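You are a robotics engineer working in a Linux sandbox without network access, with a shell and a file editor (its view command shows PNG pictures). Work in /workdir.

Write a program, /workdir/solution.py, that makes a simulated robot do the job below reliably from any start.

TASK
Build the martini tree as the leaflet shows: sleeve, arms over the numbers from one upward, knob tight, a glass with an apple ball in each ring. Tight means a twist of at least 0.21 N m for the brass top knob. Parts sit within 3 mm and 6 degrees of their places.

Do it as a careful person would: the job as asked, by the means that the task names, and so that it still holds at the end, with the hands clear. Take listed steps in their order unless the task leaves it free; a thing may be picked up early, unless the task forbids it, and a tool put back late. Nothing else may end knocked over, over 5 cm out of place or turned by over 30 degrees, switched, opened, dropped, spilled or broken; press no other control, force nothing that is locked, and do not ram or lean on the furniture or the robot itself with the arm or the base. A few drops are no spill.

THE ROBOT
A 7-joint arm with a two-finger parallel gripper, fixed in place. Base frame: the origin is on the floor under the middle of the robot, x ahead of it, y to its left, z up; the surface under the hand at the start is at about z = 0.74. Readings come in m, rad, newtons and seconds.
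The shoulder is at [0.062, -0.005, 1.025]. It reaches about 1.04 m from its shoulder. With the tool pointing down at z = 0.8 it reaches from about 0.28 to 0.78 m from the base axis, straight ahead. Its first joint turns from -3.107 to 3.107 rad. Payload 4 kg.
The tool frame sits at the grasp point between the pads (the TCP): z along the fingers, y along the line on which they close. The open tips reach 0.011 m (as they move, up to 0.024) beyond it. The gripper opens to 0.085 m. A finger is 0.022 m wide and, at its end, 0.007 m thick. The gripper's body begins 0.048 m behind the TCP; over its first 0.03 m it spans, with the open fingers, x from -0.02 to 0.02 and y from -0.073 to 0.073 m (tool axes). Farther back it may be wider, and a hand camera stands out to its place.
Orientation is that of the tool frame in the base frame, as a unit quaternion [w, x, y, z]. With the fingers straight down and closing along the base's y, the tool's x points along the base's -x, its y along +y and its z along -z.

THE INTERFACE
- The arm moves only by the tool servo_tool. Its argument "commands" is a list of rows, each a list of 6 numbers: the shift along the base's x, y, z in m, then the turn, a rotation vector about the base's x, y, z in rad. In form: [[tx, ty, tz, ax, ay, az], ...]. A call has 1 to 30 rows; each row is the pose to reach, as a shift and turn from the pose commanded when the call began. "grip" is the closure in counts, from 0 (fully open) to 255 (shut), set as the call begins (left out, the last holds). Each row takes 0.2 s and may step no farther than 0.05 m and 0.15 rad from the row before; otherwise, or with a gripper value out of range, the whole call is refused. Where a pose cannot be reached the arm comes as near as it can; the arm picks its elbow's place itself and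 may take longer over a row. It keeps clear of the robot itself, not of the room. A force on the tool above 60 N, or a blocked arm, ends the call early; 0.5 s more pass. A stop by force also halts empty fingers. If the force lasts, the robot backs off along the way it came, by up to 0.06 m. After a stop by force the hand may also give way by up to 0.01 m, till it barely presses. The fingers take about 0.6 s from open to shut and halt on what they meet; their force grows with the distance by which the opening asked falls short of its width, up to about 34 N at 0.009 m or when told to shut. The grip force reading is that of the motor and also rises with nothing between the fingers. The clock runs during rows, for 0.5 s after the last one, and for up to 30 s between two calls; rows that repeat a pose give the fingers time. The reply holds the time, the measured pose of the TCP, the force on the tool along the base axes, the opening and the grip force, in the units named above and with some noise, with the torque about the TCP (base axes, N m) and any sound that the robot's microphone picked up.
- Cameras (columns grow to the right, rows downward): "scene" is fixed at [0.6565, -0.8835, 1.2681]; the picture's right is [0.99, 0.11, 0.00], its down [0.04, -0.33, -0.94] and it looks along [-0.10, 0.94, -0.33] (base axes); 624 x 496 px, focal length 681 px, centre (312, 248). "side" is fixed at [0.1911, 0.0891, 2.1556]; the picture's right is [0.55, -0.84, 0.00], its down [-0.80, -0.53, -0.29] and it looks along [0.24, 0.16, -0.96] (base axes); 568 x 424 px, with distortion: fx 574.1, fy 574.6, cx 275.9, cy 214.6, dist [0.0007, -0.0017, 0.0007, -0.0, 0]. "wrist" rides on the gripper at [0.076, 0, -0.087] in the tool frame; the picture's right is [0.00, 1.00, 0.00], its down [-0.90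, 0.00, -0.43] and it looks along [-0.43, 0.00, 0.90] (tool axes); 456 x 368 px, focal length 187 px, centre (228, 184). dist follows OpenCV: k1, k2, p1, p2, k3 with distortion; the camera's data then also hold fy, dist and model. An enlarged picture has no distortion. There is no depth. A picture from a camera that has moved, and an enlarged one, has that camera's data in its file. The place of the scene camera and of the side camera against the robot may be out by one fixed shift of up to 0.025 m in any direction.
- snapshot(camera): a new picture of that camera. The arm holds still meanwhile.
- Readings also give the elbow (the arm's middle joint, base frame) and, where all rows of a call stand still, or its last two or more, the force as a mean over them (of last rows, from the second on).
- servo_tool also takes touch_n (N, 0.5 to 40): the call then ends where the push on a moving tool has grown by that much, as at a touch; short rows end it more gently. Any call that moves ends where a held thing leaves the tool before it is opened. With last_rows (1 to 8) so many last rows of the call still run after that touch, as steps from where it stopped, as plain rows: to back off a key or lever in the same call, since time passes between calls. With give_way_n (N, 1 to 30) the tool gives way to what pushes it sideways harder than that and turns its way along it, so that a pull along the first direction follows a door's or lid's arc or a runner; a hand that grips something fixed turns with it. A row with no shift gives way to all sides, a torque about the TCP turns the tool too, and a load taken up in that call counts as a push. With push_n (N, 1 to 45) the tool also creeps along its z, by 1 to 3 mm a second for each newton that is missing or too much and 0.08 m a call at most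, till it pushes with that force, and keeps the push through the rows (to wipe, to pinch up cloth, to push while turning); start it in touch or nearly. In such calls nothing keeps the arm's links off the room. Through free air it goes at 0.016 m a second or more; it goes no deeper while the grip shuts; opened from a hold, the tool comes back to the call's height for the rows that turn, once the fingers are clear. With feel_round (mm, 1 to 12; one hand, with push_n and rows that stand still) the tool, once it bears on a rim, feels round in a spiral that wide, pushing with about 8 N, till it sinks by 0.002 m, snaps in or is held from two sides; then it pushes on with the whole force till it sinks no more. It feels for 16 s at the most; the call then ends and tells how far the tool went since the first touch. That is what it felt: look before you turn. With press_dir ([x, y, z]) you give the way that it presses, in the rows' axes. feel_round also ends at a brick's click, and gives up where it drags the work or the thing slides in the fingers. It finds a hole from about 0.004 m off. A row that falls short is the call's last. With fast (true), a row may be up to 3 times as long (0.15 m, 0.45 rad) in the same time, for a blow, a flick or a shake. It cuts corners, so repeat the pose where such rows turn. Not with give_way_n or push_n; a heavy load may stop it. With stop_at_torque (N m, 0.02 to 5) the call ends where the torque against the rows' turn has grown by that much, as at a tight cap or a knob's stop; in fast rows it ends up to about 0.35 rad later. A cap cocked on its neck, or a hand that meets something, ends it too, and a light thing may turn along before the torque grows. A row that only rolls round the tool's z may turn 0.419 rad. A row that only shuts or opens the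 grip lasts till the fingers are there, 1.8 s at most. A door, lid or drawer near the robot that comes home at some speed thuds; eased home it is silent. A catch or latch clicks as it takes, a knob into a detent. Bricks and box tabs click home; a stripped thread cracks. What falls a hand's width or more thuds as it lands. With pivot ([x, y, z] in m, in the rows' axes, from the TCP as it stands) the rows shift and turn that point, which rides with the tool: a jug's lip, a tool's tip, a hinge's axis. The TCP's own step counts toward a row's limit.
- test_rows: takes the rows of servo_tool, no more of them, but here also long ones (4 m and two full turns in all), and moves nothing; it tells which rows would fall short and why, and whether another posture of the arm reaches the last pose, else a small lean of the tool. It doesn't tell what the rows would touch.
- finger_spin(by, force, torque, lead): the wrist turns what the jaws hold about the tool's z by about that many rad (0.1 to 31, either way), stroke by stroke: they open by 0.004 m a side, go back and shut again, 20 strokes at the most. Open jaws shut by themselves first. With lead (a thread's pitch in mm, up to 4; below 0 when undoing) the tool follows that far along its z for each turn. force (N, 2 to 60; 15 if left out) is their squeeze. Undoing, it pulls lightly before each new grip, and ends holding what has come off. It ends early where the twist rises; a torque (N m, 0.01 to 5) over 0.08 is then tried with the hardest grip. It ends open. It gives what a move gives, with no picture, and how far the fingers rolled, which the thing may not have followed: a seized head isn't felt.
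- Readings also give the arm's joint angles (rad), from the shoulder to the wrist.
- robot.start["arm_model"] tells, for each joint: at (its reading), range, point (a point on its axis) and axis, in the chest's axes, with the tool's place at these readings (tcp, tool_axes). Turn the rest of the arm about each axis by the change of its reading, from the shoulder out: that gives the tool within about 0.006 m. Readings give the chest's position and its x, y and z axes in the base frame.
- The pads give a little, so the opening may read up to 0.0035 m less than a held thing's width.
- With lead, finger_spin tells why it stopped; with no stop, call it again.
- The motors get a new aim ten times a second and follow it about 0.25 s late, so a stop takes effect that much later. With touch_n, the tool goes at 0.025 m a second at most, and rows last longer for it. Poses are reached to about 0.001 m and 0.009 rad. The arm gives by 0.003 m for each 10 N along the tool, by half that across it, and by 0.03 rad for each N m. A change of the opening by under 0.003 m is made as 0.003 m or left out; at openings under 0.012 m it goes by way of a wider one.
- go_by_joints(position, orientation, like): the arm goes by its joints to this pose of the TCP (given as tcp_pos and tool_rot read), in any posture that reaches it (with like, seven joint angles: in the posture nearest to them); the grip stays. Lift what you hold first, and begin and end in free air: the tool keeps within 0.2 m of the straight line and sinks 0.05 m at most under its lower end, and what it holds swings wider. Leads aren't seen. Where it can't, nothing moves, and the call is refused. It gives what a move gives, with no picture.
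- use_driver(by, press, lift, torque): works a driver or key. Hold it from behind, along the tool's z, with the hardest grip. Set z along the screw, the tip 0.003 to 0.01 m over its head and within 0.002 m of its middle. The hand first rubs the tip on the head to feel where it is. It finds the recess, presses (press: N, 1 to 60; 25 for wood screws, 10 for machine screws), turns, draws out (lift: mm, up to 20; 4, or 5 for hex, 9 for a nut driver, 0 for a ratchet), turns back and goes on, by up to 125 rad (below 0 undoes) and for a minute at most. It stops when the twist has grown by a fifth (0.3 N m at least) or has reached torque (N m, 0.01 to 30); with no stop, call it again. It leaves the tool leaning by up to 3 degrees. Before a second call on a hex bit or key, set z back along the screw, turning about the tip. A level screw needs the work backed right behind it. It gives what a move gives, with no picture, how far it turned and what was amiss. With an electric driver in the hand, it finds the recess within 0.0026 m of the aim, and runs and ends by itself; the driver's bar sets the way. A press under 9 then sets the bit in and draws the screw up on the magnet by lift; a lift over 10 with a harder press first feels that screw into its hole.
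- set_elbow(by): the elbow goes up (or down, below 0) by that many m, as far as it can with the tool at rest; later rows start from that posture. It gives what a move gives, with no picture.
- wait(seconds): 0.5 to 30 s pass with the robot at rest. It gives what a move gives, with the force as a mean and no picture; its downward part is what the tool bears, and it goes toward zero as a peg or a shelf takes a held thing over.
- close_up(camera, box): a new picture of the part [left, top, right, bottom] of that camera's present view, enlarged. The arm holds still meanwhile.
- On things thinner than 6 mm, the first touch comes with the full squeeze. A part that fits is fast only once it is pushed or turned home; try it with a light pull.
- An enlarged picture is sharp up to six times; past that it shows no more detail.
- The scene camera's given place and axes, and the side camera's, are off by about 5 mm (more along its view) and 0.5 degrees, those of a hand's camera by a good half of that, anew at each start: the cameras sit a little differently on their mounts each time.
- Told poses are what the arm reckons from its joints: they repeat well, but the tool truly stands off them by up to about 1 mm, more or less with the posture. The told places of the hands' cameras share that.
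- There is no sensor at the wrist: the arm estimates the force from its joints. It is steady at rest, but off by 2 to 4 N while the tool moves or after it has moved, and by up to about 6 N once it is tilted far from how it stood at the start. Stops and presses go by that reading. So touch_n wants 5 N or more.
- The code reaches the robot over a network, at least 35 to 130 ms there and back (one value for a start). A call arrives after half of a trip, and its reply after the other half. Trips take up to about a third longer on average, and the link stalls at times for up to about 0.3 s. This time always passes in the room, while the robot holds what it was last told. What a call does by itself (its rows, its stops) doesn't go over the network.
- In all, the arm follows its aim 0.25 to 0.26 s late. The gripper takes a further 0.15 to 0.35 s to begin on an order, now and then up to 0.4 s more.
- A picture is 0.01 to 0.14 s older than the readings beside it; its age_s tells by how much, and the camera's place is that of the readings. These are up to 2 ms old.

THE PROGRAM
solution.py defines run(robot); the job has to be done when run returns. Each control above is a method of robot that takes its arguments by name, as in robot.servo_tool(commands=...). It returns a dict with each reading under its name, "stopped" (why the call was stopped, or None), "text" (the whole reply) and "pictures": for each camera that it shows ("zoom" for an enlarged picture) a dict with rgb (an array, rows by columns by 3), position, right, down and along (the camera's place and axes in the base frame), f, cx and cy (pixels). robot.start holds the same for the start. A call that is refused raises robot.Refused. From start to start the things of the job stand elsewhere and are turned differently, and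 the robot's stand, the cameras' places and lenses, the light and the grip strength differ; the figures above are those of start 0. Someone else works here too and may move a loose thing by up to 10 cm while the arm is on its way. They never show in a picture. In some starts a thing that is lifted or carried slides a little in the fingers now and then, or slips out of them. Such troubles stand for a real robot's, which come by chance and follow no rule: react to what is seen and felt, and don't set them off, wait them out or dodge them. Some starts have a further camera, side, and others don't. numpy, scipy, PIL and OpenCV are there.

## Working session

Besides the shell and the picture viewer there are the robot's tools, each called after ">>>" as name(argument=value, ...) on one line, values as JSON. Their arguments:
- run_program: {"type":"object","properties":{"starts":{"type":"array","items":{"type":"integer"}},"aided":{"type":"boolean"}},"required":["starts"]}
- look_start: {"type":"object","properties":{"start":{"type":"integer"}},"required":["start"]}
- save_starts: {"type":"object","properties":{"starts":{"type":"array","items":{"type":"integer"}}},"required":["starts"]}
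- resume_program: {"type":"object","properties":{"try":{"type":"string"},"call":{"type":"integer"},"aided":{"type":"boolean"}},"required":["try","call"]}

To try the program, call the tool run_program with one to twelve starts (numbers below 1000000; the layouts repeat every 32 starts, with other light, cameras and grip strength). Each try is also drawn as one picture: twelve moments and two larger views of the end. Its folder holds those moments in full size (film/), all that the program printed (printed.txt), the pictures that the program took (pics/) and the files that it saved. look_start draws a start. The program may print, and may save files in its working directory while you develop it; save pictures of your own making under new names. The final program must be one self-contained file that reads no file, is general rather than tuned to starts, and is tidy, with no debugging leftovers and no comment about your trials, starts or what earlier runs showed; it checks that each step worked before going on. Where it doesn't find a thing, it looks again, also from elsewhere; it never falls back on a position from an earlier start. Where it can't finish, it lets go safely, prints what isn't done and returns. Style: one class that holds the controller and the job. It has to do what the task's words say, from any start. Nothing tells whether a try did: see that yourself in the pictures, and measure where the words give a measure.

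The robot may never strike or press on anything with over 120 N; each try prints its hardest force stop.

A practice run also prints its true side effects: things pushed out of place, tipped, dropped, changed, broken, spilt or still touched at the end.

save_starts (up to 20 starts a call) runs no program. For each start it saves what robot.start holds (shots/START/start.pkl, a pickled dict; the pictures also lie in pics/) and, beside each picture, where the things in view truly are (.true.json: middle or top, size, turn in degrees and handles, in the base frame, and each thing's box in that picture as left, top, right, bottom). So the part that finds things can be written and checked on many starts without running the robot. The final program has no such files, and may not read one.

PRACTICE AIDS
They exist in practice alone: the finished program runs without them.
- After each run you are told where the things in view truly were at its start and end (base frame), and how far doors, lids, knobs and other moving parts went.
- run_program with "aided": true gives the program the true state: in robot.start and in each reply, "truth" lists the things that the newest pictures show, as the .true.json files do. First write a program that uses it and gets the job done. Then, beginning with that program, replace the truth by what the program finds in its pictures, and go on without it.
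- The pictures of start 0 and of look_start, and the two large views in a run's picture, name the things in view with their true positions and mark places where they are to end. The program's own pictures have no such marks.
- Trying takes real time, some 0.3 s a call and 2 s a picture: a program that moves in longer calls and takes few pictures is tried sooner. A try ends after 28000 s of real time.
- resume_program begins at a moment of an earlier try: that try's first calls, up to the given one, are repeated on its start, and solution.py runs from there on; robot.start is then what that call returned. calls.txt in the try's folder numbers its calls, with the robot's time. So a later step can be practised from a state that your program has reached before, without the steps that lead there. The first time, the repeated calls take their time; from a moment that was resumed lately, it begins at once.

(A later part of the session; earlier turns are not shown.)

```bash
cd /workdir; cat dev/p5_look.py dev/p6_plan.py
```

```text
    # ------------------------------------------------------------------------------------ looking

    @staticmethod
    def told_camera(picture):
        axes = np.column_stack([picture["right"], picture["down"], picture["along"]])
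        return pose(picture["position"], Rotation.from_matrix(axes).as_matrix())

    def make_view(self, picture):
        image = picture["rgb"].astype(np.float32)
        told = self.told_camera(picture)
        edges, noise = edge_field(image)
        return Record(image=image, edges=edges, noise=noise, planes=None, told=told, camera=told @ self.mount_error,
                      focal=picture["f"], centre=np.array([picture["cx"], picture["cy"]]) - 0.5,
                      tool=self.tool, opening=self.opening)

    def enlarge(self, box):
        return self.robot.close_up(camera="wrist", box=[int(round(edge)) for edge in box])["pictures"]["zoom"]

    def pixel_shares(self, camera, points):
        """Where points lie in the picture of the hand camera at this pose, as shares of its width and height."""
        size = np.array(self.lens["rgb"].shape[1::-1])
        return project(Record(camera=camera, focal=self.lens["f"], centre=size / 2), points) / size

    def close_up(self, points, border=0.01):
        """An enlarged view that holds these points and a border round them."""
        camera, size = self.tool @ self.eye_in_hand, np.array(self.lens["rgb"].shape[1::-1])
        shares = self.pixel_shares(camera, points).clip(0, 1)
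        border = border * self.lens["f"] / size / norm(points - camera[:3, 3], axis=1).min()
        extent = np.clip((np.ptp(shares, axis=0) + 2 * border).max(), 1 / 6, 1)
        corner = ((shares.min(0) + shares.max(0) - extent) / 2).clip(0, 1 - extent)
        return self.make_view(self.enlarge(np.r_[corner * size, (corner + extent) * size]))

    def panorama(self, zoom=3):
        """One large view, put together from enlarged pictures of all that the fingers leave free."""
        height, width = self.lens["rgb"].shape[:2]
        rows = int(np.ceil(0.6 * zoom))
        image = np.zeros((rows * height - zoom, zoom * width, 3), np.float32)
        whole = {"f": zoom * self.lens["f"], "cx": zoom * self.lens["cx"], "cy": zoom * self.lens["cy"]}
        for column, row in product(range(zoom), range(rows)):
            tile = self.enlarge(np.array([column, row, column + 1, row + 1]) * [width, height, width, height] / zoom)
            scale = whole["f"] / tile["f"]
            warp = np.array([[scale, 0, whole["cx"] - 0.5 - scale * (tile["cx"] - 0.5)],
                             [0, scale, whole["cy"] - 0.5 - scale * (tile["cy"] - 0.5)]])
            part = cv2.warpAffine(tile["rgb"], warp, image.shape[1::-1], flags=cv2.INTER_CUBIC,
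                                  borderMode=cv2.BORDER_REPLICATE).astype(np.float32)
            top, left = row * height, column * width
            if column or row:  # each picture has its own exposure
                seam = np.s_[top:top + height, left - 1] if column else np.s_[top - 1, :width]
                part *= np.median((image[seam] + 1) / (part[seam] + 1))
            image[top:top + height, left:left + width] = part[top:top + height, left:left + width]
        return self.make_view({**tile, **whole, "rgb": image})

    def go_to_see(self, point, offset, wanted):
        """Aims the camera at a point from about this offset, so that most of the wanted points are in view."""
        inward = unit((SHOULDER_AT - point) * (1, 1, 0))
        tools, costs = [], []
        pulls = (-0.45, -0.3, -0.15, 0, 0.15, 0.3, 0.5, 0.75, 1)
        for pull, scale, roll in product(pulls, (0.85, 1, 1.2, 1.5), np.arange(12) * 30 * DEG):
            eye = point + scale * norm(offset) * unit(unit(offset) + pull * inward)
            ray = unit(point - eye)
            right = unit(np.cross(np.cross(ray, heading(roll)), ray))
            camera = pose(eye, np.column_stack([right, np.cross(ray, right), ray])) @ turn("x", -18 * DEG)
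            tools.append(camera @ inv(self.eye_in_hand))
            shares = self.pixel_shares(camera, wanted)
            costs.append(4 * abs(pull) + 6 * abs(scale - 1) + 12 * ((shares < 0.03) | (shares > (0.97, 0.62))).any(1).mean())
        joints, effort = postures(np.array(tools)[:, None], self.joints)
        obstacles = self.obstacles()
        usable = (i for i in np.argsort(effort + costs) if np.isfinite(effort[i])
                  and self.clearance([tools[i]], self.opening, obstacles) > 0.025
                  and self.headroom([tools[i]], self.opening) > 0.03
                  and self.elbow_room(joints[i], obstacles) > FOREARM)
        for i in islice(usable, 6):
            with suppress(NoWay):
                self.travel(tools[i], joints[i, 0])
                return
        raise NoWay("found no place to look from")

    def all_but(self, thing):
        """The things that may hide this one."""
        in_the_hand = [Record(kind=self.held.kind, pose=self.tool @ self.held.grip)] if self.held else []
        return [other for other in self.tree() + self.loose if other is not thing] + in_the_hand * (self.held is not thing)

    def is_gone(self, thing, views, *spreads, **more):
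        """Measures a thing that the views should show well; tells whether they show that it is not there."""
        shown = sum(len(visible_outline(view, thing.kind, thing.pose, self.all_but(thing))) for view in views)
        return shown > 25 and not self.measure(thing, views, *spreads, **more) and thing.score < 0.6 * SURE[thing.kind]

    def measure(self, thing, views, shift=0.002, tilt=0.03, yaw=0.05, reach=0.004):
        """Fits a thing to views, near where it is thought to be; tells whether it is there."""
        others = self.all_but(thing)
        shift = np.broadcast_to(shift, 3)
        frame, _ = fit(thing.kind, thing.pose, views, [*shift, 0.001, 0.001, yaw], np.geomspace(reach, 0.001, 4), others)
        frame, thing.score = fit(thing.kind, frame, views, [*shift, tilt, tilt, yaw], (0.0012, 0.001, 0.001), others)
        if thing.score > 0.8 * SURE[thing.kind]:
            thing.pose, thing.seat = frame, inv(self.base.pose) @ frame
        return thing.score > 0.8 * SURE[thing.kind]

    def find_base(self):
        """Looks for the base from high up."""
        self.slide(lifted(self.tool, max(0, TABLE + 0.38 - self.tool[2, 3])), touch=10 if self.base else None)
        for azimuth in (22, -20, 55, 0, -55, 40):
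            with suppress(Mishap):
                outward = heading(azimuth * DEG)
                aim = 0.56 * outward + TABLE * UP
                self.go_to_see(aim, 0.52 * UP - 0.04 * outward, oblong(aim, outward, 0.22, 0.42))
                overview = self.panorama(2)
                self.study_base(dark_disc(overview))
                self.boards = self.boards or find_boards([overview], self.base.pose)
                self.watch_base(anew=True)
                return
        raise Mishap("did not find the base")

    def from_three_sides(self, centre, points):
        """Views of points from three places high over a centre."""
        views = []
        for angle in (-100, 0, 100):
            side = carry(turn("z", angle * DEG), unit(centre * (-1, -1, 0)))
            self.go_to_see(centre + 0.05 * UP, 0.12 * side + 0.4 * UP, points[::len(points) // 50])
            views.append(self.close_up(points))
        return views

    def study_base(self, frame):
        """Measures the base and reads its numbers."""
        views = self.from_three_sides(frame[:3, 3], carry(frame, cloud("base")))
        frame, _, score = calibrate(frame, views)
        numbers, likeness = read_numbers(frame, views)
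        self.log(f"BASE score {score:.2f} numbers {likeness:.2f} {numbers / DEG}")  # DEBUG
        if min(score / SURE["base"], likeness / 0.6) < (0.6 if self.mounted else 1):
            raise Mishap("that is not the base")
        self.base, self.numbers = Record(kind="base", pose=frame @ turn("z", numbers[0])), numbers - numbers[0]

    def watch_base(self, anew=False):
        """Makes sure by the scene camera, unless the arm is in its way, that the base has not been moved."""
        if not (anew or self.disc):
            return
        picture = self.robot.snapshot(camera="scene")["pictures"]["scene"]
        light = cv2.GaussianBlur(picture["rgb"].mean(2, dtype=np.float32), (0, 0), 1.5)
        eye = Record(camera=self.told_camera(picture), focal=picture["f"], centre=(picture["cx"], picture["cy"]))
        if anew:
            rim = project(eye, carry(self.base.pose, circle(0.075, DISC / 2)[:, :3]))
            size = np.ptp(rim, axis=0).astype(int)
            darkest = cv2.minMaxLoc(cv2.getRectSubPix(cv2.blur(light, size), (51, 51), rim.mean(0)))[2]
            centre = rim.mean(0) + darkest - 25
            self.disc = Record(centre=centre, size=size + 16, patch=cv2.getRectSubPix(light, size + 16, centre))
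        window = cv2.getRectSubPix(light, self.disc.size + (160, 100), self.disc.centre)
        likeness = cv2.matchTemplate(window, self.disc.patch, cv2.TM_CCOEFF_NORMED)
        elbow, wrist, tool = forward(self.joints)
        arm = project(eye, np.vstack([np.linspace(elbow, wrist, 8), np.linspace(wrist, tool[:3, 3], 8)]))
        hidden = (abs(arm - self.disc.centre) < self.disc.size / 2 + 0.4 * self.disc.size[0]).all(1).any()
        self.log(f"WATCH here {likeness[49:52, 78:83].max():.2f} best {likeness.max():.2f} {np.array(cv2.minMaxLoc(likeness)[3]) - (80, 50)} {'hidden' * int(hidden)}")  # DEBUG
        if not hidden and likeness.max() > max(0.68, likeness[49:52, 78:83].max() + 0.08):
            self.disc = None
            raise Mishap("the base has been moved")

    def survey(self):
        """Takes stock of the parts that lie about; looks a second time if some are missing."""
        found = []
        for breadth, strictness in ((1, 1), (1.1, 0.8)):
            if any(self.missing(kind, found) for kind in KIT):
                views = self.look_over_table(breadth)
                if self.table is None:
                    self.get_bearings(views)
                self.loose = found = self.take_stock(views, found, strictness)
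        self.in_doubt = False

    def missing(self, kind, found):
        return KIT[kind] - sum(thing.kind == kind for thing in self.mounted + found + [self.held] if thing)

    def look_over_table(self, breadth):
        """Views from several places of the table round the base and the boards; a breadth over one takes in more."""
        if len(self.boards) == 2:
            first, second = (board.pose[:3, 3] - BOARD * UP for board in self.boards)
            centre, outward = (first + second) / 2, unit(np.cross(first - second, UP))
        else:
            centre, outward = self.base.pose[:3, 3], unit(self.base.pose[:3, 3] * (1, 1, 0))
        outward *= np.sign(outward @ centre)
        along = np.cross(UP, outward)
        along *= np.sign(along @ (self.tool[:3, 3] - centre) + 1e-6)
        wanted, views = oblong(centre, outward, 0.26 * breadth, 0.52 * breadth), []
        for aside, back in ((0.33, 0.2), (0, 0.2), (-0.33, 0.2), (-0.38, 0.03), (-0.15, 0.03), (0.15, 0.03), (0.38, 0.03)):
            with suppress(NoWay):
                aim = centre + self.random.normal((breadth * aside, 0.02), 0.02) @ (along, outward)
                self.go_to_see(aim, 0.46 * UP - back * outward, wanted[abs((wanted - aim) @ along) < 0.35])
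                views.append(self.panorama())
        if len(views) < 3:
            raise Mishap("saw too little of the table")
        return views

    def get_bearings(self, views):
        """Finds the true places of the camera and of the fingers on the hand, and the fixed things in the room."""
        self.base.pose, self.mount_error, _ = calibrate(self.base.pose, views)
        fingers = [self.close_up(carry(self.tool, pad[:, :3]), 0.009) for pad in np.split(pad_edges(self.opening), 2)]
        self.tool_error = pose(finger_offset(fingers))
        self.read(self.reply)
        self.eye_in_hand = inv(self.tool) @ fingers[0].camera
        self.log(f'CALIBRATED {difference(np.eye(4), self.mount_error) * 1000} fingers {self.tool_error[:3, 3] * 1000} base {self.base.pose[:3, 3] * 1000}')  # DEBUG
        self.grey, self.boards = table_grey(views, self.base.pose), find_boards(views, self.base.pose)
        self.table = find_table(views, self.base.pose, self.boards)
        self.fixtures = np.vstack(find_leaflets(views, self.random) + [fence(self.table)])
        self.bare = bare_table(views, self.base.pose, self.table, self.grey)

    def take_stock(self, views, found, strictness):
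        """The parts found so far, and those of the missing ones that the views show."""
        spots = grid(self.base.pose[:3, 3], 0.62, 0.0027).reshape(-1, 3)
        spots = spots[within(self.table, spots, -0.02) & (norm(spots[:, :2], axis=1) < 1.0)]
        spots = spots[cKDTree(self.fixtures[:, :2]).query(spots[:, :2], distance_upper_bound=0.007)[0] > 0.007]
        spots = spots[busy(views, spots + 0.02 * UP)]
        spots[:, 2] = self.ground(spots)
        for ways, kind in product((USUAL, UNUSUAL), KIT):
            if self.missing(kind, found) and kind in ways:
                found = found + search(kind, self.missing(kind, found), views, spots, self.tree() + found, self.grey,
                                       ways, strictness)
        return found

    # ----------------------------------------------------------------------------------- planning

    def undone(self):
        done = [(thing.kind, thing.number) for thing in self.mounted]
        return [step for step in STEPS if step not in done]

    def part_on_tree(self, kind, number):
        return next(thing for thing in self.mounted if thing.kind == kind and thing.number == number)

    def seats(self, kind, number):
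        """The poses in the base's frame, all equally good, in which a part may be let go on the tree."""
        if kind == "sleeve":
            return np.array([pose(DISC * UP) @ turn("z", angle) @ end for angle in self.numbers for end in (np.eye(4), END_FOR_END)])
        if kind == "arm":
            return pose((DISC + SLEEVE + number * HUB) * UP) @ turn("z", self.numbers[[number]])
        if kind == "knob":
            return pose(ROD_TOP * UP) @ AROUND
        if kind == "glass":
            return pose(carry(self.part_on_tree("arm", number).seat, (RING_AT, 0, RING_TOP)) - GLASS_WAIST * UP) @ AROUND
        mouth = carry(self.part_on_tree("glass", number).seat, RIM * UP)
        return np.array([pose(mouth + (0.006 + abs(lean) * 0.0003) * UP) @ around @ turn("y", lean * DEG)
                         for lean in (0, 15, 30, -15, -30) for around in AROUND])

    def goal(self, kind, number):
        """A part's seats on the tree, how far it is lowered into them, and how far the tool may lean there."""
        rise = {"sleeve": ROD_TOP - DISC + 0.02, "arm": ROD_TOP - DISC - SLEEVE - number * HUB + 0.02,
                "knob": 0.03, "glass": GLASS_WAIST + 0.025, "ball": 0.04}[kind]
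        return Record(seats=self.seats(kind, number), rise=rise, aside=0.08 * (kind in ("sleeve", "arm", "knob")),
                      lean={"knob": 0.1, "arm": 1.7}.get(kind, 1.25), then=None, on_tree=True)

    def parking(self, kind, then):
        """Seats on the bare table where a part can be set down for a new grip; they lead on to a goal, if given."""
        reach = norm((cloud(kind) - MIDDLE[kind]), axis=1).max() + 0.015
        spots = self.bare[self.bare[:, 3] > reach, :3]
        spots = spots[norm(spots - self.base.pose[:3, 3], axis=1) > CROWN + reach]
        room = self.obstacles().query(spots + 0.02 * UP, distance_upper_bound=0.2)[0].clip(0, reach + 0.08)
        merit = room - 0.6 * abs(norm(spots[:, :2], axis=1) - 0.52) + self.random.normal(0, 0.003, len(spots))
        merit[room < reach] = -np.inf
        seats = []
        for _ in range(3):
            if np.isfinite(merit.max(initial=-np.inf)):
                spot = spots[merit.argmax()]
                merit[norm(spots - spot, axis=1) < 0.12] = -np.inf
                seats.extend(inv(self.base.pose) @ pose(spot) @ resting_poses(kind, PARKED))
        seats = np.reshape(seats, (-1, 1, 4, 4)) @ (AROUND[:1] if kind == "arm" else AROUND)
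        return Record(seats=seats.reshape(-1, 4, 4), rise=0.06, aside=0, lean=1.25, then=then, on_tree=False, verdicts={})

    def leads_on(self, kind, seat, goal):
        """Whether a part that is parked in this seat, or a little beside it, can be taken on to where it belongs."""
        key = tuple(seat[:3, :3].round(2)[:, 2 * (kind != "arm"):].ravel()), tuple(carry(seat, MIDDLE[kind]).round(2))
        if key not in goal.verdicts:
            parked = self.base.pose @ seat
            places = (shifted(parked, aside * unit(parked[:3, 3] * (1, 1, 0))) for aside in (0.02, -0.02))
            goal.verdicts[key] = all(self.plan_pick(Record(kind=kind, pose=place), goal.then, enough=1) for place in places)
        return goal.verdicts[key]

    def whim(self, count):
        """Random costs that grow with the setbacks, so that what went wrong is not done the same way again."""
        return self.random.uniform(0, np.clip(self.setbacks - 1, 0, 4), count)

    def tightness(self, kind, width, path, joints, near, far):
        """The cost of a path for how close the hand comes to the things far, that it has no business with."""
        opening = width + SLACK[kind]
        if self.headroom(path, width) < 0.0025 or self.elbow_room(joints, far) < FOREARM:
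            return np.inf
        tools = between(path)
        tools = tools[np.argsort(tools[:, 2, 3])]
        room = self.clearance(tools, opening, far, 0.02)
        if room < 0.003 or self.clearance(tools, opening, near, 0.004) < 0.0025:
            return np.inf
        return 4 * (1 - room / 0.02) ** 2

    @staticmethod
    def brushes(kind, frames, obstacles):
        """Whether a part touches the obstacles in any of these poses."""
        points = np.vstack([carry(frame, cloud(kind)) for frame in frames])
        return obstacles.query(points, distance_upper_bound=0.004)[0].min() < 0.002

    def plan_placing(self, thing, grip, width, goal, joints, limit=np.inf):
        """The cheapest way to take a part, held in this grip, to one of a goal's seats and to let go; or None."""
        tools = self.base.pose @ goal.seats @ inv(grip)
        usable = lets_go_well(tools, goal.lean)
        indices, seats, tools = np.flatnonzero(usable), goal.seats[usable], tools[usable]
        if not len(tools):
            return None
        lookout = pose(goal.rise * UP + goal.aside * unit(np.cross(tools[:, :3, 1], -UP))) @ tools
        paths = np.stack([lookout, lifted(tools, goal.rise), lifted(tools, goal.rise / 2), tools, tools @ pose(-0.07 * UP)], 1)
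        joints, costs = postures(paths, joints)
        costs += 3 * (1 - abs(seats[:, 2, 2])) ** 0.5 + 5 * abs(tools[:, 2, 1]) + self.whim(len(costs))
        others = [other for other in self.loose if other is not thing]
        near = self.obstacles(self.tree(), [])
        far = self.obstacles(others if goal.on_tree else others + self.tree())
        best = None
        for i in np.argsort(costs):
            if costs[i] >= limit:
                break
            cost = costs[i] + self.tightness(thing.kind, width, paths[i], joints[i], near, far)
            if (cost < limit and not self.brushes(thing.kind, lifted(self.base.pose @ seats[i], np.c_[[0, 0.02, 0.05]]), far)
                    and (goal.then is None or self.leads_on(thing.kind, seats[i], goal))):
                best = Record(cost=cost, index=indices[i], seat=seats[i], path=paths[i], joints=joints[i], goal=goal)
                limit = cost - 0.3
        return best

    def plan_pick(self, thing, goal, limit=np.inf, enough=5):
        """The cheapest grip on a part with which it can be taken to a goal; or None."""
        attitudes = goal.seats[np.unique(goal.seats[:, 2, :3].round(2), axis=0, return_index=True)[1]]
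        options = [Record(grip=grip, width=width, cost=cost + extra, away=away, tool=thing.pose @ tool)
                   for tool, width, cost in holds(thing, np.arange(-168, 181, 12) if goal.lean > 0.2 else [0])
                   if lets_go_well(attitudes @ inv(grip := in_hand(thing.kind, inv(tool))), goal.lean).any()
                   for away, extra in ways_off(thing.pose @ tool)]
        if not options:
            return None
        paths = np.array([pose(np.outer((LIFT, LIFT / 2, 0), option.away)) @ option.tool for option in options])
        joints, costs = postures(paths, self.joints)
        costs += [option.cost for option in options] + self.whim(len(costs))
        near = self.obstacles([thing], [])
        far = self.obstacles([other for other in self.tree() + self.loose if other is not thing])
        best = None
        for i in np.argsort(costs):
            if costs[i] + 0.6 >= limit or not enough:
                break
            option = options[i]
            cost = costs[i] + self.tightness(thing.kind, option.width, paths[i], joints[i], near, far)
            if cost + 0.6 < limit and (any(part is thing for part in self.mounted) or not self.brushes(
                    thing.kind, pose(np.outer(np.linspace(0.02, LIFT, 7), option.away)) @ thing.pose, far)):
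                placing = self.plan_placing(thing, option.grip, option.width, goal, joints[i, 0], limit - cost)
                if placing:
                    best = Record(cost=cost + placing.cost, thing=thing, width=option.width, away=option.away,
                                  path=paths[i], joints=joints[i], placing=placing)
                    limit, enough = best.cost, enough - 1
        return best

    def goals(self, kind):
        """Where a part is to go if it is due; failing that, where it can be set down to be gripped anew."""
        due, number = self.undone()[0]
        if kind == due:
            yield (goal := self.goal(kind, number))
            yield (goal := self.parking(kind, goal))
            yield self.parking(kind, goal)
            self.setbacks += 1
        yield self.parking(kind, None)

    def choose(self):
        """The best plan to pick up a loose part of the kind that is due, or first one that is in the way."""
        due, centre = self.undone()[0][0], self.base.pose[:3, 3]
        wanted = [thing for thing in self.loose if thing.kind == due]
        under_crown = [thing for thing in self.loose if norm((surface(thing) - centre)[:, :2], axis=1).min() < CROWN]
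        near = [thing for thing in self.loose if any(0 < norm(middle(thing) - middle(one)) < 0.12 for one in wanted)]
        for things, kind in product((under_crown * (due == "arm"), wanted, near), KIT):
            things = [thing for thing in things if thing.kind == kind]
            for goal in self.goals(kind) if things else ():
                best = None
                for thing in things:
                    best = self.plan_pick(thing, goal, best.cost if best else np.inf) or best
                if best:
                    return best
        self.in_doubt = True
        raise Mishap(f"found no {due} that can be gripped")
```

```bash
cd /workdir; cat dev/p7_job.py; cat dev/dbg.py dev/replay.py dev/ed.py
```

```text
    # ----------------------------------------------------------------------------------- handling

    def grasp(self, plan):
        """Closes the fingers on a part, looking at it on the way down."""
        thing, target = plan.thing, plan.path[-1]
        self.travel(plan.path[0], plan.joints[0])
        self.set_opening(plan.width + SLACK[thing.kind])
        self.way_out, self.in_doubt = self.tool, True
        self.check_around(thing)
        for height in (0.025, 0):
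            self.watch_base()
            before = thing.pose
            if not self.measure(thing, [self.close_up(surface(thing))], (0.002, 0.002, 0.001), 0.02):
                raise Mishap(f"the {thing.kind} is not where it was")
            pinch = carry(inv(before) @ target, fingertip(plan.width) * UP)[2] * UP
            target = shifted(target, carry(thing.pose, pinch) - carry(before, pinch),
                             np.cross(before[:3, 2], thing.pose[:3, 2]), carry(before, pinch))
            self.move(pose(height * plan.away) @ target, touch=8)
        self.set_opening(plan.width - SQUEEZE[thing.kind])
        thing.grip, thing.width, thing.setbacks = in_hand(thing.kind, inv(self.tool) @ thing.pose), plan.width, 0
        self.loose, self.mounted = ([other for other in things if other is not thing] for things in (self.loose, self.mounted))
        self.held = thing
        if not self.holding() or abs(self.opening + 0.001 - plan.width) > 0.004:
            self.let_go()
            raise Mishap(f"the fingers did not close on the {thing.kind}")
        self.in_doubt = False

    def pick(self, plan):
        """Takes up a loose part and sees how it lies in the hand."""
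        self.grasp(plan)
        self.move(pose(LIFT * plan.away) @ self.tool, step=0.012)
        self.look_at_hand(anew=True)

    def check_around(self, thing):
        """Makes sure that what stood round a part is still in its place."""
        near = [other for other in self.loose if other is not thing and norm(middle(other) - middle(thing)) < 0.12]
        view = self.close_up(np.vstack([surface(other) for other in near + [thing]]))
        for other in near:
            if in_sight(view, surface(other)[::8]).mean() > 0.9 and self.setbacks < 3 and self.is_gone(other, [view]):
                raise Mishap(f"a {other.kind} near the {thing.kind} is not where it was")

    def look_at_hand(self, view=None, anew=False):
        """Measures how the held part lies in the hand; unless it has just been taken, it should lie as before."""
        thing, before = self.held, self.held.grip
        if not self.holding():
            raise Mishap(f"the {thing.kind} has slipped out of the fingers")
        view = view or self.close_up(carry(self.tool @ before, cloud(thing.kind)), 0.006)
        turns = turn("z", np.arange(0, 72, 12 if anew and thing.kind == "sleeve" else 72) * DEG)
        pinch = carry(self.tool, (fingertip(thing.width) - 0.008) * UP)
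        for slips in ([(0, 0)], product((0, 0.005, 0.01), (0, -7, 7, -14, 14, -22, 22, -30, 30))):
            tries = []
            for (drop, swing), turned in product(slips, turns):
                thing.pose = shifted(self.tool @ before @ turned, -drop * UP, swing * DEG * self.tool[:3, 1], pinch)
                self.measure(thing, [view], 0.002, 0.03, 0.08)
                tries.append((thing.score, thing.pose))
            thing.score, thing.pose = max(tries, key=lambda tried: tried[0])
            if thing.score > SURE[thing.kind]:
                break
        if thing.score < 0.8 * SURE[thing.kind]:
            raise Mishap(f"cannot make out the {thing.kind} in the hand")
        thing.grip = in_hand(thing.kind, inv(self.tool) @ thing.pose)
        if not anew and (norm(thing.grip[:3, 3] - before[:3, 3]) > 0.008 or norm(thing.grip[:3, 2] - before[:3, 2]) > 0.1):
            raise Mishap(f"the {thing.kind} has slid in the fingers")

    def look_at_base(self, *views):
        if not self.measure(self.base, views, (0.002, 0.002, 0.0007), 0.002, 0.02):
            self.disc = None
            raise Mishap("the base is not where it was")

    def let_go(self):
        """Opens the fingers and draws them back; until it is seen again, the part may lie anywhere."""
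        thing, self.held, self.in_doubt = self.held, None, True
        thing.pose = self.tool @ thing.grip
        self.set_opening(thing.width + SLACK[thing.kind])
        self.way_out = self.tool @ pose(-0.07 * UP)
        self.move(self.way_out, step=0.012)
        return thing

    def over(self, seat, height):
        """The tool pose that has the held part at a height over its seat."""
        return lifted(self.base.pose @ seat, height) @ inv(self.held.grip)

    def height_over(self, seat):
        return (self.tool @ self.held.grip - self.base.pose @ seat)[2, 3]

    def lower(self, seat, height, force=6, step=0.01):
        """Lowers the held part to a height over its seat; tells how far over that it has come to stand."""
        self.slide(self.over(seat, height), step, force)
        if not self.holding():
            raise Mishap(f"the {self.held.kind} has slipped out of the fingers")
        return self.height_over(seat) - height

    def thread(self, seat, entry):
        """Feels the held part past the edge that it meets at this height over its seat."""
        for attempt in range(8):
            aim = pose(0.0007 * attempt ** 0.5 * heading(2.4 * attempt)) @ seat
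            self.lower(aim, entry + 0.004)
            self.look_at_hand()
            if self.lower(aim, entry - 0.015, 5, 0.003) < 0.005:
                return
        raise Mishap(f"the {self.held.kind} does not go in")

    def come_over_rod(self, plan):
        """Measures the rod's top from aside, then brings the held part over it."""
        self.look_at_base(self.close_up(surface(self.base)), self.close_up(carry(self.base.pose, corners(0.012, SHOULDER))))
        self.way_out = self.over(plan.seat, plan.goal.rise)
        self.move(self.way_out)
        self.look_at_hand()

    def stack(self, plan, number):
        """Guides the held sleeve or arm down the rod."""
        self.come_over_rod(plan)
        self.thread(plan.seat, SHOULDER - carry(plan.seat, cloud(self.held.kind))[:, 2].min())
        if not any(self.lower(plan.seat, -0.001, force) < 0.003 for force in (10, 20)):
            raise Mishap(f"the {self.held.kind} sticks on the rod")

    def screw_on(self, plan, number):
        """Sets the held knob on the stud and turns it tight."""
        self.come_over_rod(plan)
        for attempt in range(8):
            aim = pose(0.0007 * attempt ** 0.5 * heading(2.4 * attempt)) @ plan.seat
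            self.lower(aim, 0.004)
            self.look_at_hand()
            if self.lower(aim, -0.009, 6, 0.003) < 0.006:
                return self.tighten(plan, number)
        raise Mishap("the knob does not go on the stud")

    def twist(self):
        """Turns the knob on a little with the hardest grip and tells the twist, by the torque that letting go takes off."""
        self.set_opening(0)
        self.move(self.tool @ turn("z", 0.12))
        wound = self.reply["torque"][2]
        self.set_opening(self.held.width + SLACK["knob"])
        return wound - self.reply["torque"][2]

    def tighten(self, plan, number):
        """Spins the knob between the fingers down the stud until it is tight on the arms."""
        heights = [self.height_over(self.rest("knob", number))]
        for _ in range(6):
            stopped = self.read(self.robot.finger_spin(by=31, lead=PITCH_MM, torque=1.35 * TIGHT)) or ""
            heights.append(self.height_over(self.rest("knob", number)))
            if stopped or heights[-1] > max(heights[-2] - 0.0005, -0.004):
                break
        self.log(f"heights {np.array(heights) * 1000}")  # DEBUG
        if heights[-1] > 0.0015:
            self.read(self.robot.finger_spin(by=-31, lead=-PITCH_MM))
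            raise Mishap("the knob does not run down the stud")
        self.tight = "rose to the torque" in stopped or any(self.twist() > 1.1 * TIGHT for _ in range(3))

    def hang(self, plan, number):
        """Lowers the held glass, foot first, through an arm's ring."""
        arm = self.part_on_tree("arm", number)
        view = self.close_up(carry(arm.pose, circle(RING_OUTER, 0, RING_AT)[:, :3]))
        if self.is_gone(arm, [view], (0.002, 0.002, 0.0003), 0.003):
            self.disc = None
            raise Mishap("the ring is not where it was")
        seat = self.seats("glass", number)[plan.index]
        self.thread(seat, GLASS_WAIST)
        self.settle(plan, number)

    def settle(self, plan, number):
        """Sets the held glass, whose stem is in the ring, upright into it."""
        seat = self.seats("glass", number)[plan.index]
        self.lower(seat, 0.012, 5)
        self.look_at_hand()
        if self.lower(seat, 0, 5, 0.004) > 0.002:
            raise Mishap("the glass does not sink into the ring")

    def fill(self, plan, number):
        """Brings the held ball into the mouth of a glass."""
        glass = self.part_on_tree("glass", number)
        if self.is_gone(glass, [self.close_up(surface(glass))], (0.002, 0.002, 0.001)):
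            self.disc = None
            raise Mishap("the glass is not where it was")
        if self.lower(self.seats("ball", number)[plan.index], 0, 5) > 0.003:
            raise Mishap("the hand met something over the glass")

    def rest(self, kind, number):
        """The pose in the base's frame that a part has on the finished tree."""
        if kind == "knob":
            return pose((DISC + SLEEVE + KIT["arm"] * HUB) * UP)
        if kind == "ball":
            return pose(carry(self.part_on_tree("glass", number).seat, BALL_SEAT * UP))
        return self.seats(kind, number)[0]

    def note_if_seated(self, kind, number, views):
        """Counts a part as mounted if the views show it in its place on the tree; a slack knob may stand higher."""
        seated = []
        for height in (0, 0.004, 0.008) if kind == "knob" and not self.tight else (0,):
            thing = Record(kind=kind, number=number, pose=lifted(self.base.pose @ self.rest(kind, number), height))
            if self.measure(thing, views, (0.001, 0.001, 0.0005), 0.05 if kind == "glass" else 0.003):
                seated.append(thing)
        self.mounted += sorted(seated, key=lambda thing: thing.score)[-1:]
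        return bool(seated)

    def mount(self, plan, work):
        """Does this work with the held part on the tree, lets go and sees that the part is in its place."""
        kind, number = self.undone()[0]
        self.reviewed = False
        work(plan, number)
        self.let_go()
        view = self.close_up(carry(self.base.pose @ self.rest(kind, number), cloud(kind)))
        if not self.note_if_seated(kind, number, [view]):
            raise Mishap(f"the {kind} is not in its place on the tree")

    def park(self, plan):
        """Sets the held part down on the table, lets go and sees how it lies."""
        with suppress(Mishap):
            self.look_at_hand(anew=True)
        self.lower(plan.seat, -0.001)
        thing = self.let_go()
        self.loose.append(thing)
        view = self.close_up(surface(thing))
        if not any(self.measure(thing, [view], 0.003, 0.05, 0.2, reach) for reach in (0.003, 0.007)):
            raise Mishap(f"the {thing.kind} is not where it was let go")

    def put_down(self, goals):
        """Takes the held part to the first of these goals that it can reach."""
        thing, in_doubt = self.held, self.in_doubt
        plans = (self.plan_placing(thing, thing.grip, thing.width, goal, self.joints) for goal in goals)
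        plan = next(filter(None, plans), None)
        if plan is None:
            raise Mishap(f"found no place for the {thing.kind}")
        self.travel(plan.path[0], plan.joints[0])
        self.way_out = self.tool
        if plan.goal.on_tree:
            self.look_at_hand()
            self.mount(plan, {"knob": self.screw_on, "glass": self.hang, "ball": self.fill}.get(thing.kind, self.stack))
        else:
            self.park(plan)
        self.in_doubt = in_doubt

    def amiss(self):
        """The parts on the tree that need a hand: a knob that is not tight, and glasses that hang askew."""
        return [thing for thing in self.mounted if thing.kind == "knob" and not self.tight
                or thing.kind == "glass" and thing.pose[2, 2] < np.cos(ASKEW)]

    def mend(self, thing):
        """Takes hold of a part on the tree again, to tighten it or to set it upright."""
        self.setbacks += 1
        plan = self.plan_pick(thing, self.goal(thing.kind, thing.number))
        if plan is None:
            self.in_doubt = True
            raise Mishap(f"found no grip on the {thing.kind} on the tree")
        self.grasp(plan)
        self.mount(plan.placing, self.tighten if thing.kind == "knob" else self.settle)
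        self.in_doubt = False

    # ------------------------------------------------------------------------------------ the job

    def review_tree(self):
        """Looks at the tree from three sides to see which parts are on it."""
        centre = self.base.pose[:3, 3]
        views = self.from_three_sides(centre, np.vstack([circle(CROWN, height)[:, :3] for height in (0, ROD_TOP)]) + centre)
        self.look_at_base(*views)
        for thing in self.tree()[1:]:
            if thing.kind == "arm":
                self.measure(thing, views, (0.0005, 0.0005, 0.0003), 0.003, reach=0.006)
            if thing.kind in ("glass", "ball") and self.is_gone(thing, views, 0.001, 0.05):
                self.mounted = [other for other in self.mounted if other is not thing]
        undone = self.undone()
        for kind, number in [step for step in undone if step == undone[0] or step[0] == undone[0][0] == "ball"]:
            self.note_if_seated(kind, number, views)
        self.reviewed = True

    def advance(self):
        """Does the next thing that has to be done."""
        if self.disc is None:
            self.find_base()
        elif self.held:
            self.put_down(self.goals(self.held.kind) if self.held.setbacks < 3 else [self.parking(self.held.kind, None)])
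        elif self.in_doubt:
            if self.table is not None:
                self.review_tree()
            self.survey()
        elif not self.reviewed and self.undone()[:1] in ([("glass", 0)], [("ball", 0)], []):
            self.review_tree()
        elif self.amiss():
            self.mend(self.amiss()[0])
        else:
            self.pick(self.choose())

    def back_out(self):
        """Gets the hand into free air after a mishap."""
        self.setbacks += 1
        self.read(self.robot.wait(seconds=0.5))
        if self.held and not self.holding():
            self.set_opening(self.held.width + SLACK[self.held.kind])
            self.held, self.in_doubt = None, True
        if self.held:
            self.held.setbacks += 1
        if self.way_out is not None:
            self.slide(self.way_out, 0.01, 20)

    def empty_hand(self):
        """Sets down what the hand still holds: on a bare place, or else on what is under it."""
        with suppress(Mishap, self.robot.Refused):
            self.put_down([self.parking(self.held.kind, None)])
        with suppress(Mishap, self.robot.Refused):
            if self.held:
                self.slide(lifted(self.tool, TABLE - self.tool[2, 3]), touch=6)
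                self.let_go()

    def build(self):
        """Works until the tree is seen to be complete or nothing more comes of it, and says what is left undone."""
        fewest, fruitless = len(STEPS), 0
        while (self.undone() or self.amiss() or not self.reviewed) and fruitless < 40:
            try:
                self.advance()
            except (Mishap, self.robot.Refused) as mishap:
                self.log(f"MISHAP {mishap}")  # DEBUG
                print(f"Trying again: {str(mishap).split(';')[0]}.")
                if CONFIG.get("strict"): return  # DEBUG
                self.back_out()
            fruitless += 1
            if len(self.undone()) < fewest:
                fewest, fruitless, self.setbacks = len(self.undone()), 0, 0
        if self.held:
            self.empty_hand()
        left = [f"{kind} {number + 1}" for kind, number in self.undone() + [(part.kind, part.number) for part in self.amiss()]]
        print(f"Not done: {', '.join(left)}." if left else "The martini tree is built.")


def run(robot):
    MartiniTreeBuilder(robot).build()


# ======================================================================================== DEBUG ONLY
import os, pickle, time, traceback, json
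np.set_printoptions(precision=1, suppress=True, linewidth=200)


class Proxy:
    def __init__(self, robot, count):
        self._r, self.n, self.start, self.Refused, self.log = robot, count, robot.start, robot.Refused, None
        self.q = robot.start['joint angles']

    def __getattr__(self, name):
        def call(**k):
            self.n += 1
            try:
                r = getattr(self._r, name)(**k)
            except self.Refused as e:
                self.n -= 1
                self.log(f'  {name} REFUSED {str(e)[:200]} from {np.round(self.q, 2).tolist()} like {np.round(k.get("like", []), 2).tolist()}'); raise
            self.q = r.get('joint angles', self.q)
            if name not in ('close_up', 'snapshot', 'wait'):
                extra = {a: b for a, b in k.items() if a not in ('commands', 'position', 'orientation', 'like')}
                last = np.array(k['commands'][-1]) * 1000 if 'commands' in k else ''
                if 'like' in k: last, extra = np.round(k['like'], 2).tolist(), f"off {abs(np.array(k['like']) - self.q).max():.2f}"
                self.log(f"  {name} {last} {extra} -> p{np.array(r['tcp_pos']) * 1000} F{np.array(r['ft_force'])} T{np.array(r['torque']) * 100} w{r['gripper_width'] * 1000:.1f}/{r['grip_force']:.0f}"
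                         + (f" STOP {r['stopped']}" if r['stopped'] else ''))
                told = [l for l in r['text'].splitlines() if l.strip() and l.split(':')[0].strip() not in
                        ('clock', 'tcp_pos', 'tool_rot', 'ft_force', 'torque', 'gripper_width', 'grip_force', 'joint angles', 'elbow', 'chest position', 'chest axes', 'mean force', "joints allow a turn about the tool's z of")]
                if told: self.log('     TEXT ' + ' | '.join(told)[:500])
            return r
        return call


class Debug(MartiniTreeBuilder):
    SKIP = ('robot', 'file', 't0')

    def __init__(self, robot, resume=None):
        self.file, self.t0, self.shots, self.done = open('log.txt', 'w'), time.time(), 0, 0
        proxy = Proxy(robot, 0); proxy.log = self.log
        if resume:
            state = pickle.load(open(resume, 'rb')); proxy.n = state.pop('calls'); vars(self).update(state)
            self.robot = proxy; self.read(robot.start); self.lag = np.zeros(6)
            for k, v in dict(in_doubt=False, way_out=None, tight=any(t.kind == 'knob' for t in self.mounted), reviewed=False, setbacks=0).items(): vars(self).setdefault(k, v)
            if self.held: vars(self.held).setdefault('setbacks', 0)
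        else:
            super().__init__(proxy)

    def log(self, text):
        self.file.write(f"{self.robot.n:4d} {self.reply['clock']:6.1f} {text}\n"); self.file.flush()

    def checkpoint(self, name=''):
        state = {k: v for k, v in vars(self).items() if k not in self.SKIP}; state['calls'] = self.robot.n
        state['lens'] = {**self.lens, 'rgb': np.zeros((368, 456, 0))}; state['reply'] = {k: v for k, v in self.reply.items() if k != 'pictures'}
        pickle.dump(state, open(f'ck{self.robot.n}.pkl', 'wb')); self.log(f'CHECKPOINT ck{self.robot.n} {name} real {time.time() - self.t0:.0f} cpu {time.process_time():.0f}')

    def dump(self, view, name, **more):
        d = {k: v for k, v in vars(view).items() if k not in ('edges', 'planes')}
        d['image'] = cv2.imencode('.jpg', view.image.clip(0, 255).astype(np.uint8), [cv2.IMWRITE_JPEG_QUALITY, 97, cv2.IMWRITE_JPEG_SAMPLING_FACTOR, cv2.IMWRITE_JPEG_SAMPLING_FACTOR_444])[1]
        pickle.dump({**d, **more}, open(name + '.pkl', 'wb'))

    def measure(self, thing, views, *a, **k):
        before = thing.pose.copy()
        ok = super().measure(thing, views, *a, **k)
        self.shots += 1
        d = difference(before, thing.pose)
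        self.log(f"SEE {self.shots} {thing.kind}{'(held)' if thing is self.held else ''} {thing.score:.2f} {'' if ok else 'NOT THERE'} d{(carry(thing.pose, MIDDLE[thing.kind] if thing.kind != 'arm' else (0, 0, 0)) - carry(before, MIDDLE[thing.kind] if thing.kind != 'arm' else (0, 0, 0))) * 1000} r{d[3:] / DEG} at{thing.pose[:3, 3] * 1000} tilt {np.degrees(np.arccos(min(1, thing.pose[2, 2]))):.1f}")
        others = [(o.kind, o.pose if o is not self.held else self.tool @ o.grip) for o in self.tree() + self.loose + [self.held] if o and o is not thing]
        self.dump(views[-1], f'see{self.shots:03d}', kind=thing.kind, before=before, after=thing.pose, score=thing.score, others=others, args=(a, k))
        return ok

    def take_stock(self, views, *a):
        for i, v in enumerate(views): self.dump(v, f'surv{self.robot.n}_{i}')
        found = super().take_stock(views, *a)
        self.log(f'STOCK {len(found)} ' + ' '.join(f'{t.kind[0]}{t.score:.2f}{(middle(t) * 1000).round()}<{np.degrees(np.arccos(min(1, t.pose[2, 2]))):.0f}' for t in found))
        return found

    def mend(self, thing):
        self.log(f'MEND {thing.kind} {thing.number} tilt {np.degrees(np.arccos(thing.pose[2, 2])):.1f}'); super().mend(thing)

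    def pick(self, plan):
        g = inv(plan.path[-1]) @ plan.thing.pose
        self.log(f"PICK {plan.thing.kind} at {middle(plan.thing) * 1000} cost {plan.cost:.1f} lean {np.degrees(np.arctan2(g[0, 2], -g[2, 2])):.0f} {'' if plan.placing.goal.on_tree else 'to park'}")
        super().pick(plan)

    def advance(self):
        step = '%s %d' % (self.undone() + [('end', 0)])[0]
        if step == CONFIG.get('until'): raise SystemError('until')
        self.checkpoint(f"STEP {step} {'held ' + self.held.kind if self.held else ''}")
        super().advance()


def run(robot):
    builder = Debug(robot, CONFIG.get('resume'))
    try:
        exec(CONFIG.get('code', 'builder.build()'), globals() | {'builder': builder, 'b': builder})
    except Exception:
        builder.log(traceback.format_exc()); print(traceback.format_exc()[-300:])
    truth = builder.robot._r.snapshot(camera='scene').get('truth')
    if truth:
        builder.log('TRUTH ' + json.dumps([(t['name'].split()[-1], t['centre'], t['yaw'], t['tilt'], t['foot_top_z']) for t in truth]))
    print(f'real {time.time() - builder.t0:.0f} cpu {time.process_time():.0f} calls {builder.robot.n}')
# exec: load(run, ck) -> builder on the kinematic stand-in
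exec(open('/workdir/dev/see.py').read().split("if __name__")[0]); exec(open('/workdir/dev/fake.py').read())
def at(run,n,verbose=False):
    st=pickle.load(open(glob.glob(f'/workdir/runs/{run}*/ck{n}.pkl')[0],'rb')); f=Fake(0,verbose); b=MartiniTreeBuilder(f); vars(b).update(st); b.t0=0
    f.q=b.joints.copy(); f.w=b.opening; b.watch_base=lambda *a,**k:None; b.log=lambda *a:None
    return b
def rep(f, a, b):
    p='/workdir/dev/'+f; s=open(p).read(); assert s.count(a)==1,(f,a,s.count(a)); open(p,'w').write(s.replace(a,b))
def span(f, a, b, new):
    p='/workdir/dev/'+f; s=open(p).read(); assert s.count(a)==1,(f,a,s.count(a)); i=s.index(a); j=s.index(b,i+1) if b else len(s); open(p,'w').write(s[:i]+new+s[j:])
```

```bash
cd /workdir; grep -n "lookout" /tmp/dev_029/p6_plan.py; cat dev/t_b.py; cat dev/see.py; cat dev/fake.py; cat dev/make.py; cat dev/sum.py
```

```text
79:        lookout = pose(goal.rise * UP - goal.aside * unit(tools[:, :3, 0] * (1, 1, 0))) @ tools
80:        paths = np.stack([lookout, lifted(tools, goal.rise), lifted(tools, goal.rise / 2), tools, tools @ pose(-0.07 * UP)], 1)
exec(open('/workdir/dev/see.py').read().split("if __name__")[0])
import re
def load_see(run,n):
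    d=pickle.load(open(f'/workdir/runs/{run}/see{int(n):03d}.pkl','rb')); d['image']=cv2.imdecode(d['image'],1).astype(np.float32); v=Record(**d); v.edges,v.noise=edge_field(v.image); v.planes=None
    v.others=[Record(kind=k,pose=p) for k,p in v.others]; return v
def variants(v,shift=0.002,tilt=0.03,yaw=0.05,reach=0.004):
    shift=np.broadcast_to(shift,3); kind=v.kind; views=[v]
    close=lambda f,r=(0.0007,0.0007): fit(kind,f,views,[*shift,tilt,tilt,yaw],r,v.others)
    t=time.process_time()
    f,_=fit(kind,v.before,views,[*shift,.001,.001,yaw],np.geomspace(reach,.001,4),v.others)
    old=close(f,(0.0012,.001,.001)); t1=time.process_time()-t
    near=close(v.before)
    best=max(near,old,key=lambda x:x[1]); cam=v.camera[:3,:3]
    hops=[close(shifted(best[0],cam@(0.0016*heading(a)))) for a in np.arange(6)*60*DEG]
    return old,near,max(hops,key=lambda x:x[1]),t1
if __name__=='__main__':
  res=[]
  for run in sys.argv[1:]:
    for l in open(f'/workdir/runs/{run}/log.txt'):
        m=re.search(r'SEE (\d+) (\S+) ',l)
        if m and int(m.group(1))<150 and m.group(2)!='base':
            v=load_see(run,m.group(1)); a,k=v.args
            old,near,hop,t=variants(v,*a,**k)
            if abs(old[1]-v.score)>0.12: continue
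            d=lambda x:norm(carry(x[0],MIDDLE[v.kind])-carry(v.before,MIDDLE[v.kind]))*1000
            res.append((m.group(2),old[1],near[1],hop[1]))
            if max(near[1],hop[1])>old[1]+0.05: print(run[4:],m.group(1),m.group(2),' '.join(f'{x[1]:.2f}@{d(x):.1f}' for x in (old,near,hop)),f'{t:.2f}s')
  for k in sorted({r[0] for r in res}):
    a=np.array([r[1:] for r in res if r[0]==k]); print(k,len(a),a.mean(0),(a[:,1]>a[:,0]+.05).sum(),(a[:,2]>a[:,:2].max(1)+.05).sum())
#!/usr/bin/env python3
# see.py RUN n n n ... : montage of measure overlays (red: fitted)
exec(open('/workdir/dev/lib.py').read())
import pickle
def seen(run,n):
    d=pickle.load(open(glob.glob(f'/workdir/runs/{run}*/'+(f'see{int(n):03d}' if str(n).isdigit() else n)+'.pkl')[0],'rb')); d['image']=cv2.imdecode(d['image'],1).astype(np.float32); v=Record(**d); v.edges,v.noise=edge_field(v.image); v.planes=None
    v.others=[Record(kind=k,pose=p) for k,p in getattr(v,'others',[])]; return v
def overlay(v,frame=None,scale=1.0,kind=None,label=''):
    im=cv2.resize(bgr(v),None,fx=scale,fy=scale,interpolation=cv2.INTER_CUBIC); frame=v.after if frame is None else frame
    e=visible_outline(v,kind or v.kind,frame,v.others)
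    for u in project(v,carry(frame,e[:,:3])): cv2.circle(im,(int(((u[0]+.5)*scale-.5)*8),int(((u[1]+.5)*scale-.5)*8)),8,(0,0,255),-1,cv2.LINE_AA,3)
    cv2.putText(im,label,(4,16),0,0.5,(255,0,0),1); return im
if __name__=='__main__':
    run=sys.argv[1]; ns=[]
    for a in sys.argv[2:]: ns+=list(range(int(a.split('-')[0]),int(a.split('-')[-1])+1))
    cols=4 if len(ns)>6 else 3 if len(ns)>2 else 2; sc={4:1.0,3:1.35,2:2.0}[cols]
    mont([overlay(v,scale=sc,label=f'{n} {v.kind} {v.score:.2f}') for n in ns for v in [seen(run,n)]],cols)
# kinematics-only stand-in for offline planner tests (exec after the program source)
import pickle,sys
sys.path.insert(0,'/workdir/dev')
from truths import things as true_things
np.set_printoptions(precision=2,suppress=True,linewidth=150)
class Fake:
    class Refused(Exception): pass
    def __init__(s,n,verbose=False):
        s.start=pickle.load(open(f'/workdir/shots/{n}/start.pkl','rb')); s.q=np.array(s.start['joint angles']); s.start['truth']=true_things(n); s.v=verbose; s.t=0; s.n=0; s.w=0.085
    def rep(s):
        t=forward(s.q)[2]
        return {'tcp_pos':t[:3,3],'tool_rot':np.roll(Rotation.from_matrix(t[:3,:3]).as_quat(),1),'joint angles':s.q,'gripper_width':s.w,'stopped':None}
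    def go_by_joints(s,position,orientation,like):
        if s.v: print('go',np.array(position),np.array(like),'z',forward(like)[2][:3,2],'wrist',forward(like)[1],'elbow',forward(like)[0])
        s.t+=0.5+abs(np.array(like)-s.q).max()/0.34; s.n+=1; s.q=np.array(like); return s.rep()
    def servo_tool(s,commands,grip=None,**k):
        if grip is not None: s.w=0.0851-0.000333*grip
        c=np.array(commands[-1]); t=shifted(forward(s.q)[2],c[:3],c[3:]); o=inverse(t); s.q=o[abs(o-s.q).sum(1).argmin()]; s.t+=0.5+0.2*len(commands); return s.rep()
    def wait(s,seconds): return s.rep()
#!/usr/bin/env python3
# make.py final | make.py [until=NAME] [resume=runs/X/ckN.pkl] [code=FILE]
import sys,glob,os
src=''.join(open(f).read() for f in sorted(glob.glob('/workdir/dev/p[0-9]_*.py')))
if sys.argv[1:]==['final']: src=''.join(l for l in src.splitlines(True) if not l.rstrip().endswith('# DEBUG'))
else:
    cfg=dict(a.split('=',1) for a in sys.argv[1:])
    if 'resume' in cfg: cfg['resume']=os.path.abspath(os.path.join('/workdir',cfg['resume']))
    if 'code' in cfg: cfg['code']=open(cfg['code']).read()
    src+=open('/workdir/dev/dbg.py').read()+f'\nCONFIG = {cfg!r}\n'
compile(src,'solution.py','exec'); open('/workdir/solution.py','w').write(src)
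#!/usr/bin/env python3
# sum.py RUNPREFIX : mishaps, stops and the end of each log
import sys,glob,re
for d in sorted(glob.glob(f'/workdir/runs/{sys.argv[1]}*')):
    L=open(d+'/log.txt').read().splitlines(); step=''; out=[]
    for l in L:
        if 'CHECKPOINT' in l: step=' '.join(l.split('STEP')[1].split()[:2]); ck=l.split()[3]
        if 'MISHAP' in l: out.append(f"{l.split()[0]}({step},{ck}) {l.split('MISHAP')[1][:70]}")
        elif 'STOP' in l and 'twist at the wrist' not in l and not (step.startswith('knob') and 'as much as was asked' in l): out.append(f"{l.split()[0]}({step}) stop:{l.split('STOP')[1][17:50]}")
        elif 'REFUSED' in l: out.append(f"{l.split()[0]} refused")
        elif 'STOCK' in l: out.append('stock'+l.split()[3])
        elif 'MEND' in l: out.append(' '.join(l.split()[2:]))
        elif 'to park' in l: out.append(f"park {l.split()[3]}")
        elif 'Error' in l: out.append(l[:150])
    print(d.split('/')[-1],'|',open(d+'/printed.txt').read().strip().splitlines()[-2:] if glob.glob(d+'/printed.txt') else L[-1][:60]); print('    '+'; '.join(out)[:int(sys.argv[2]) if len(sys.argv)>2 else 900])
```

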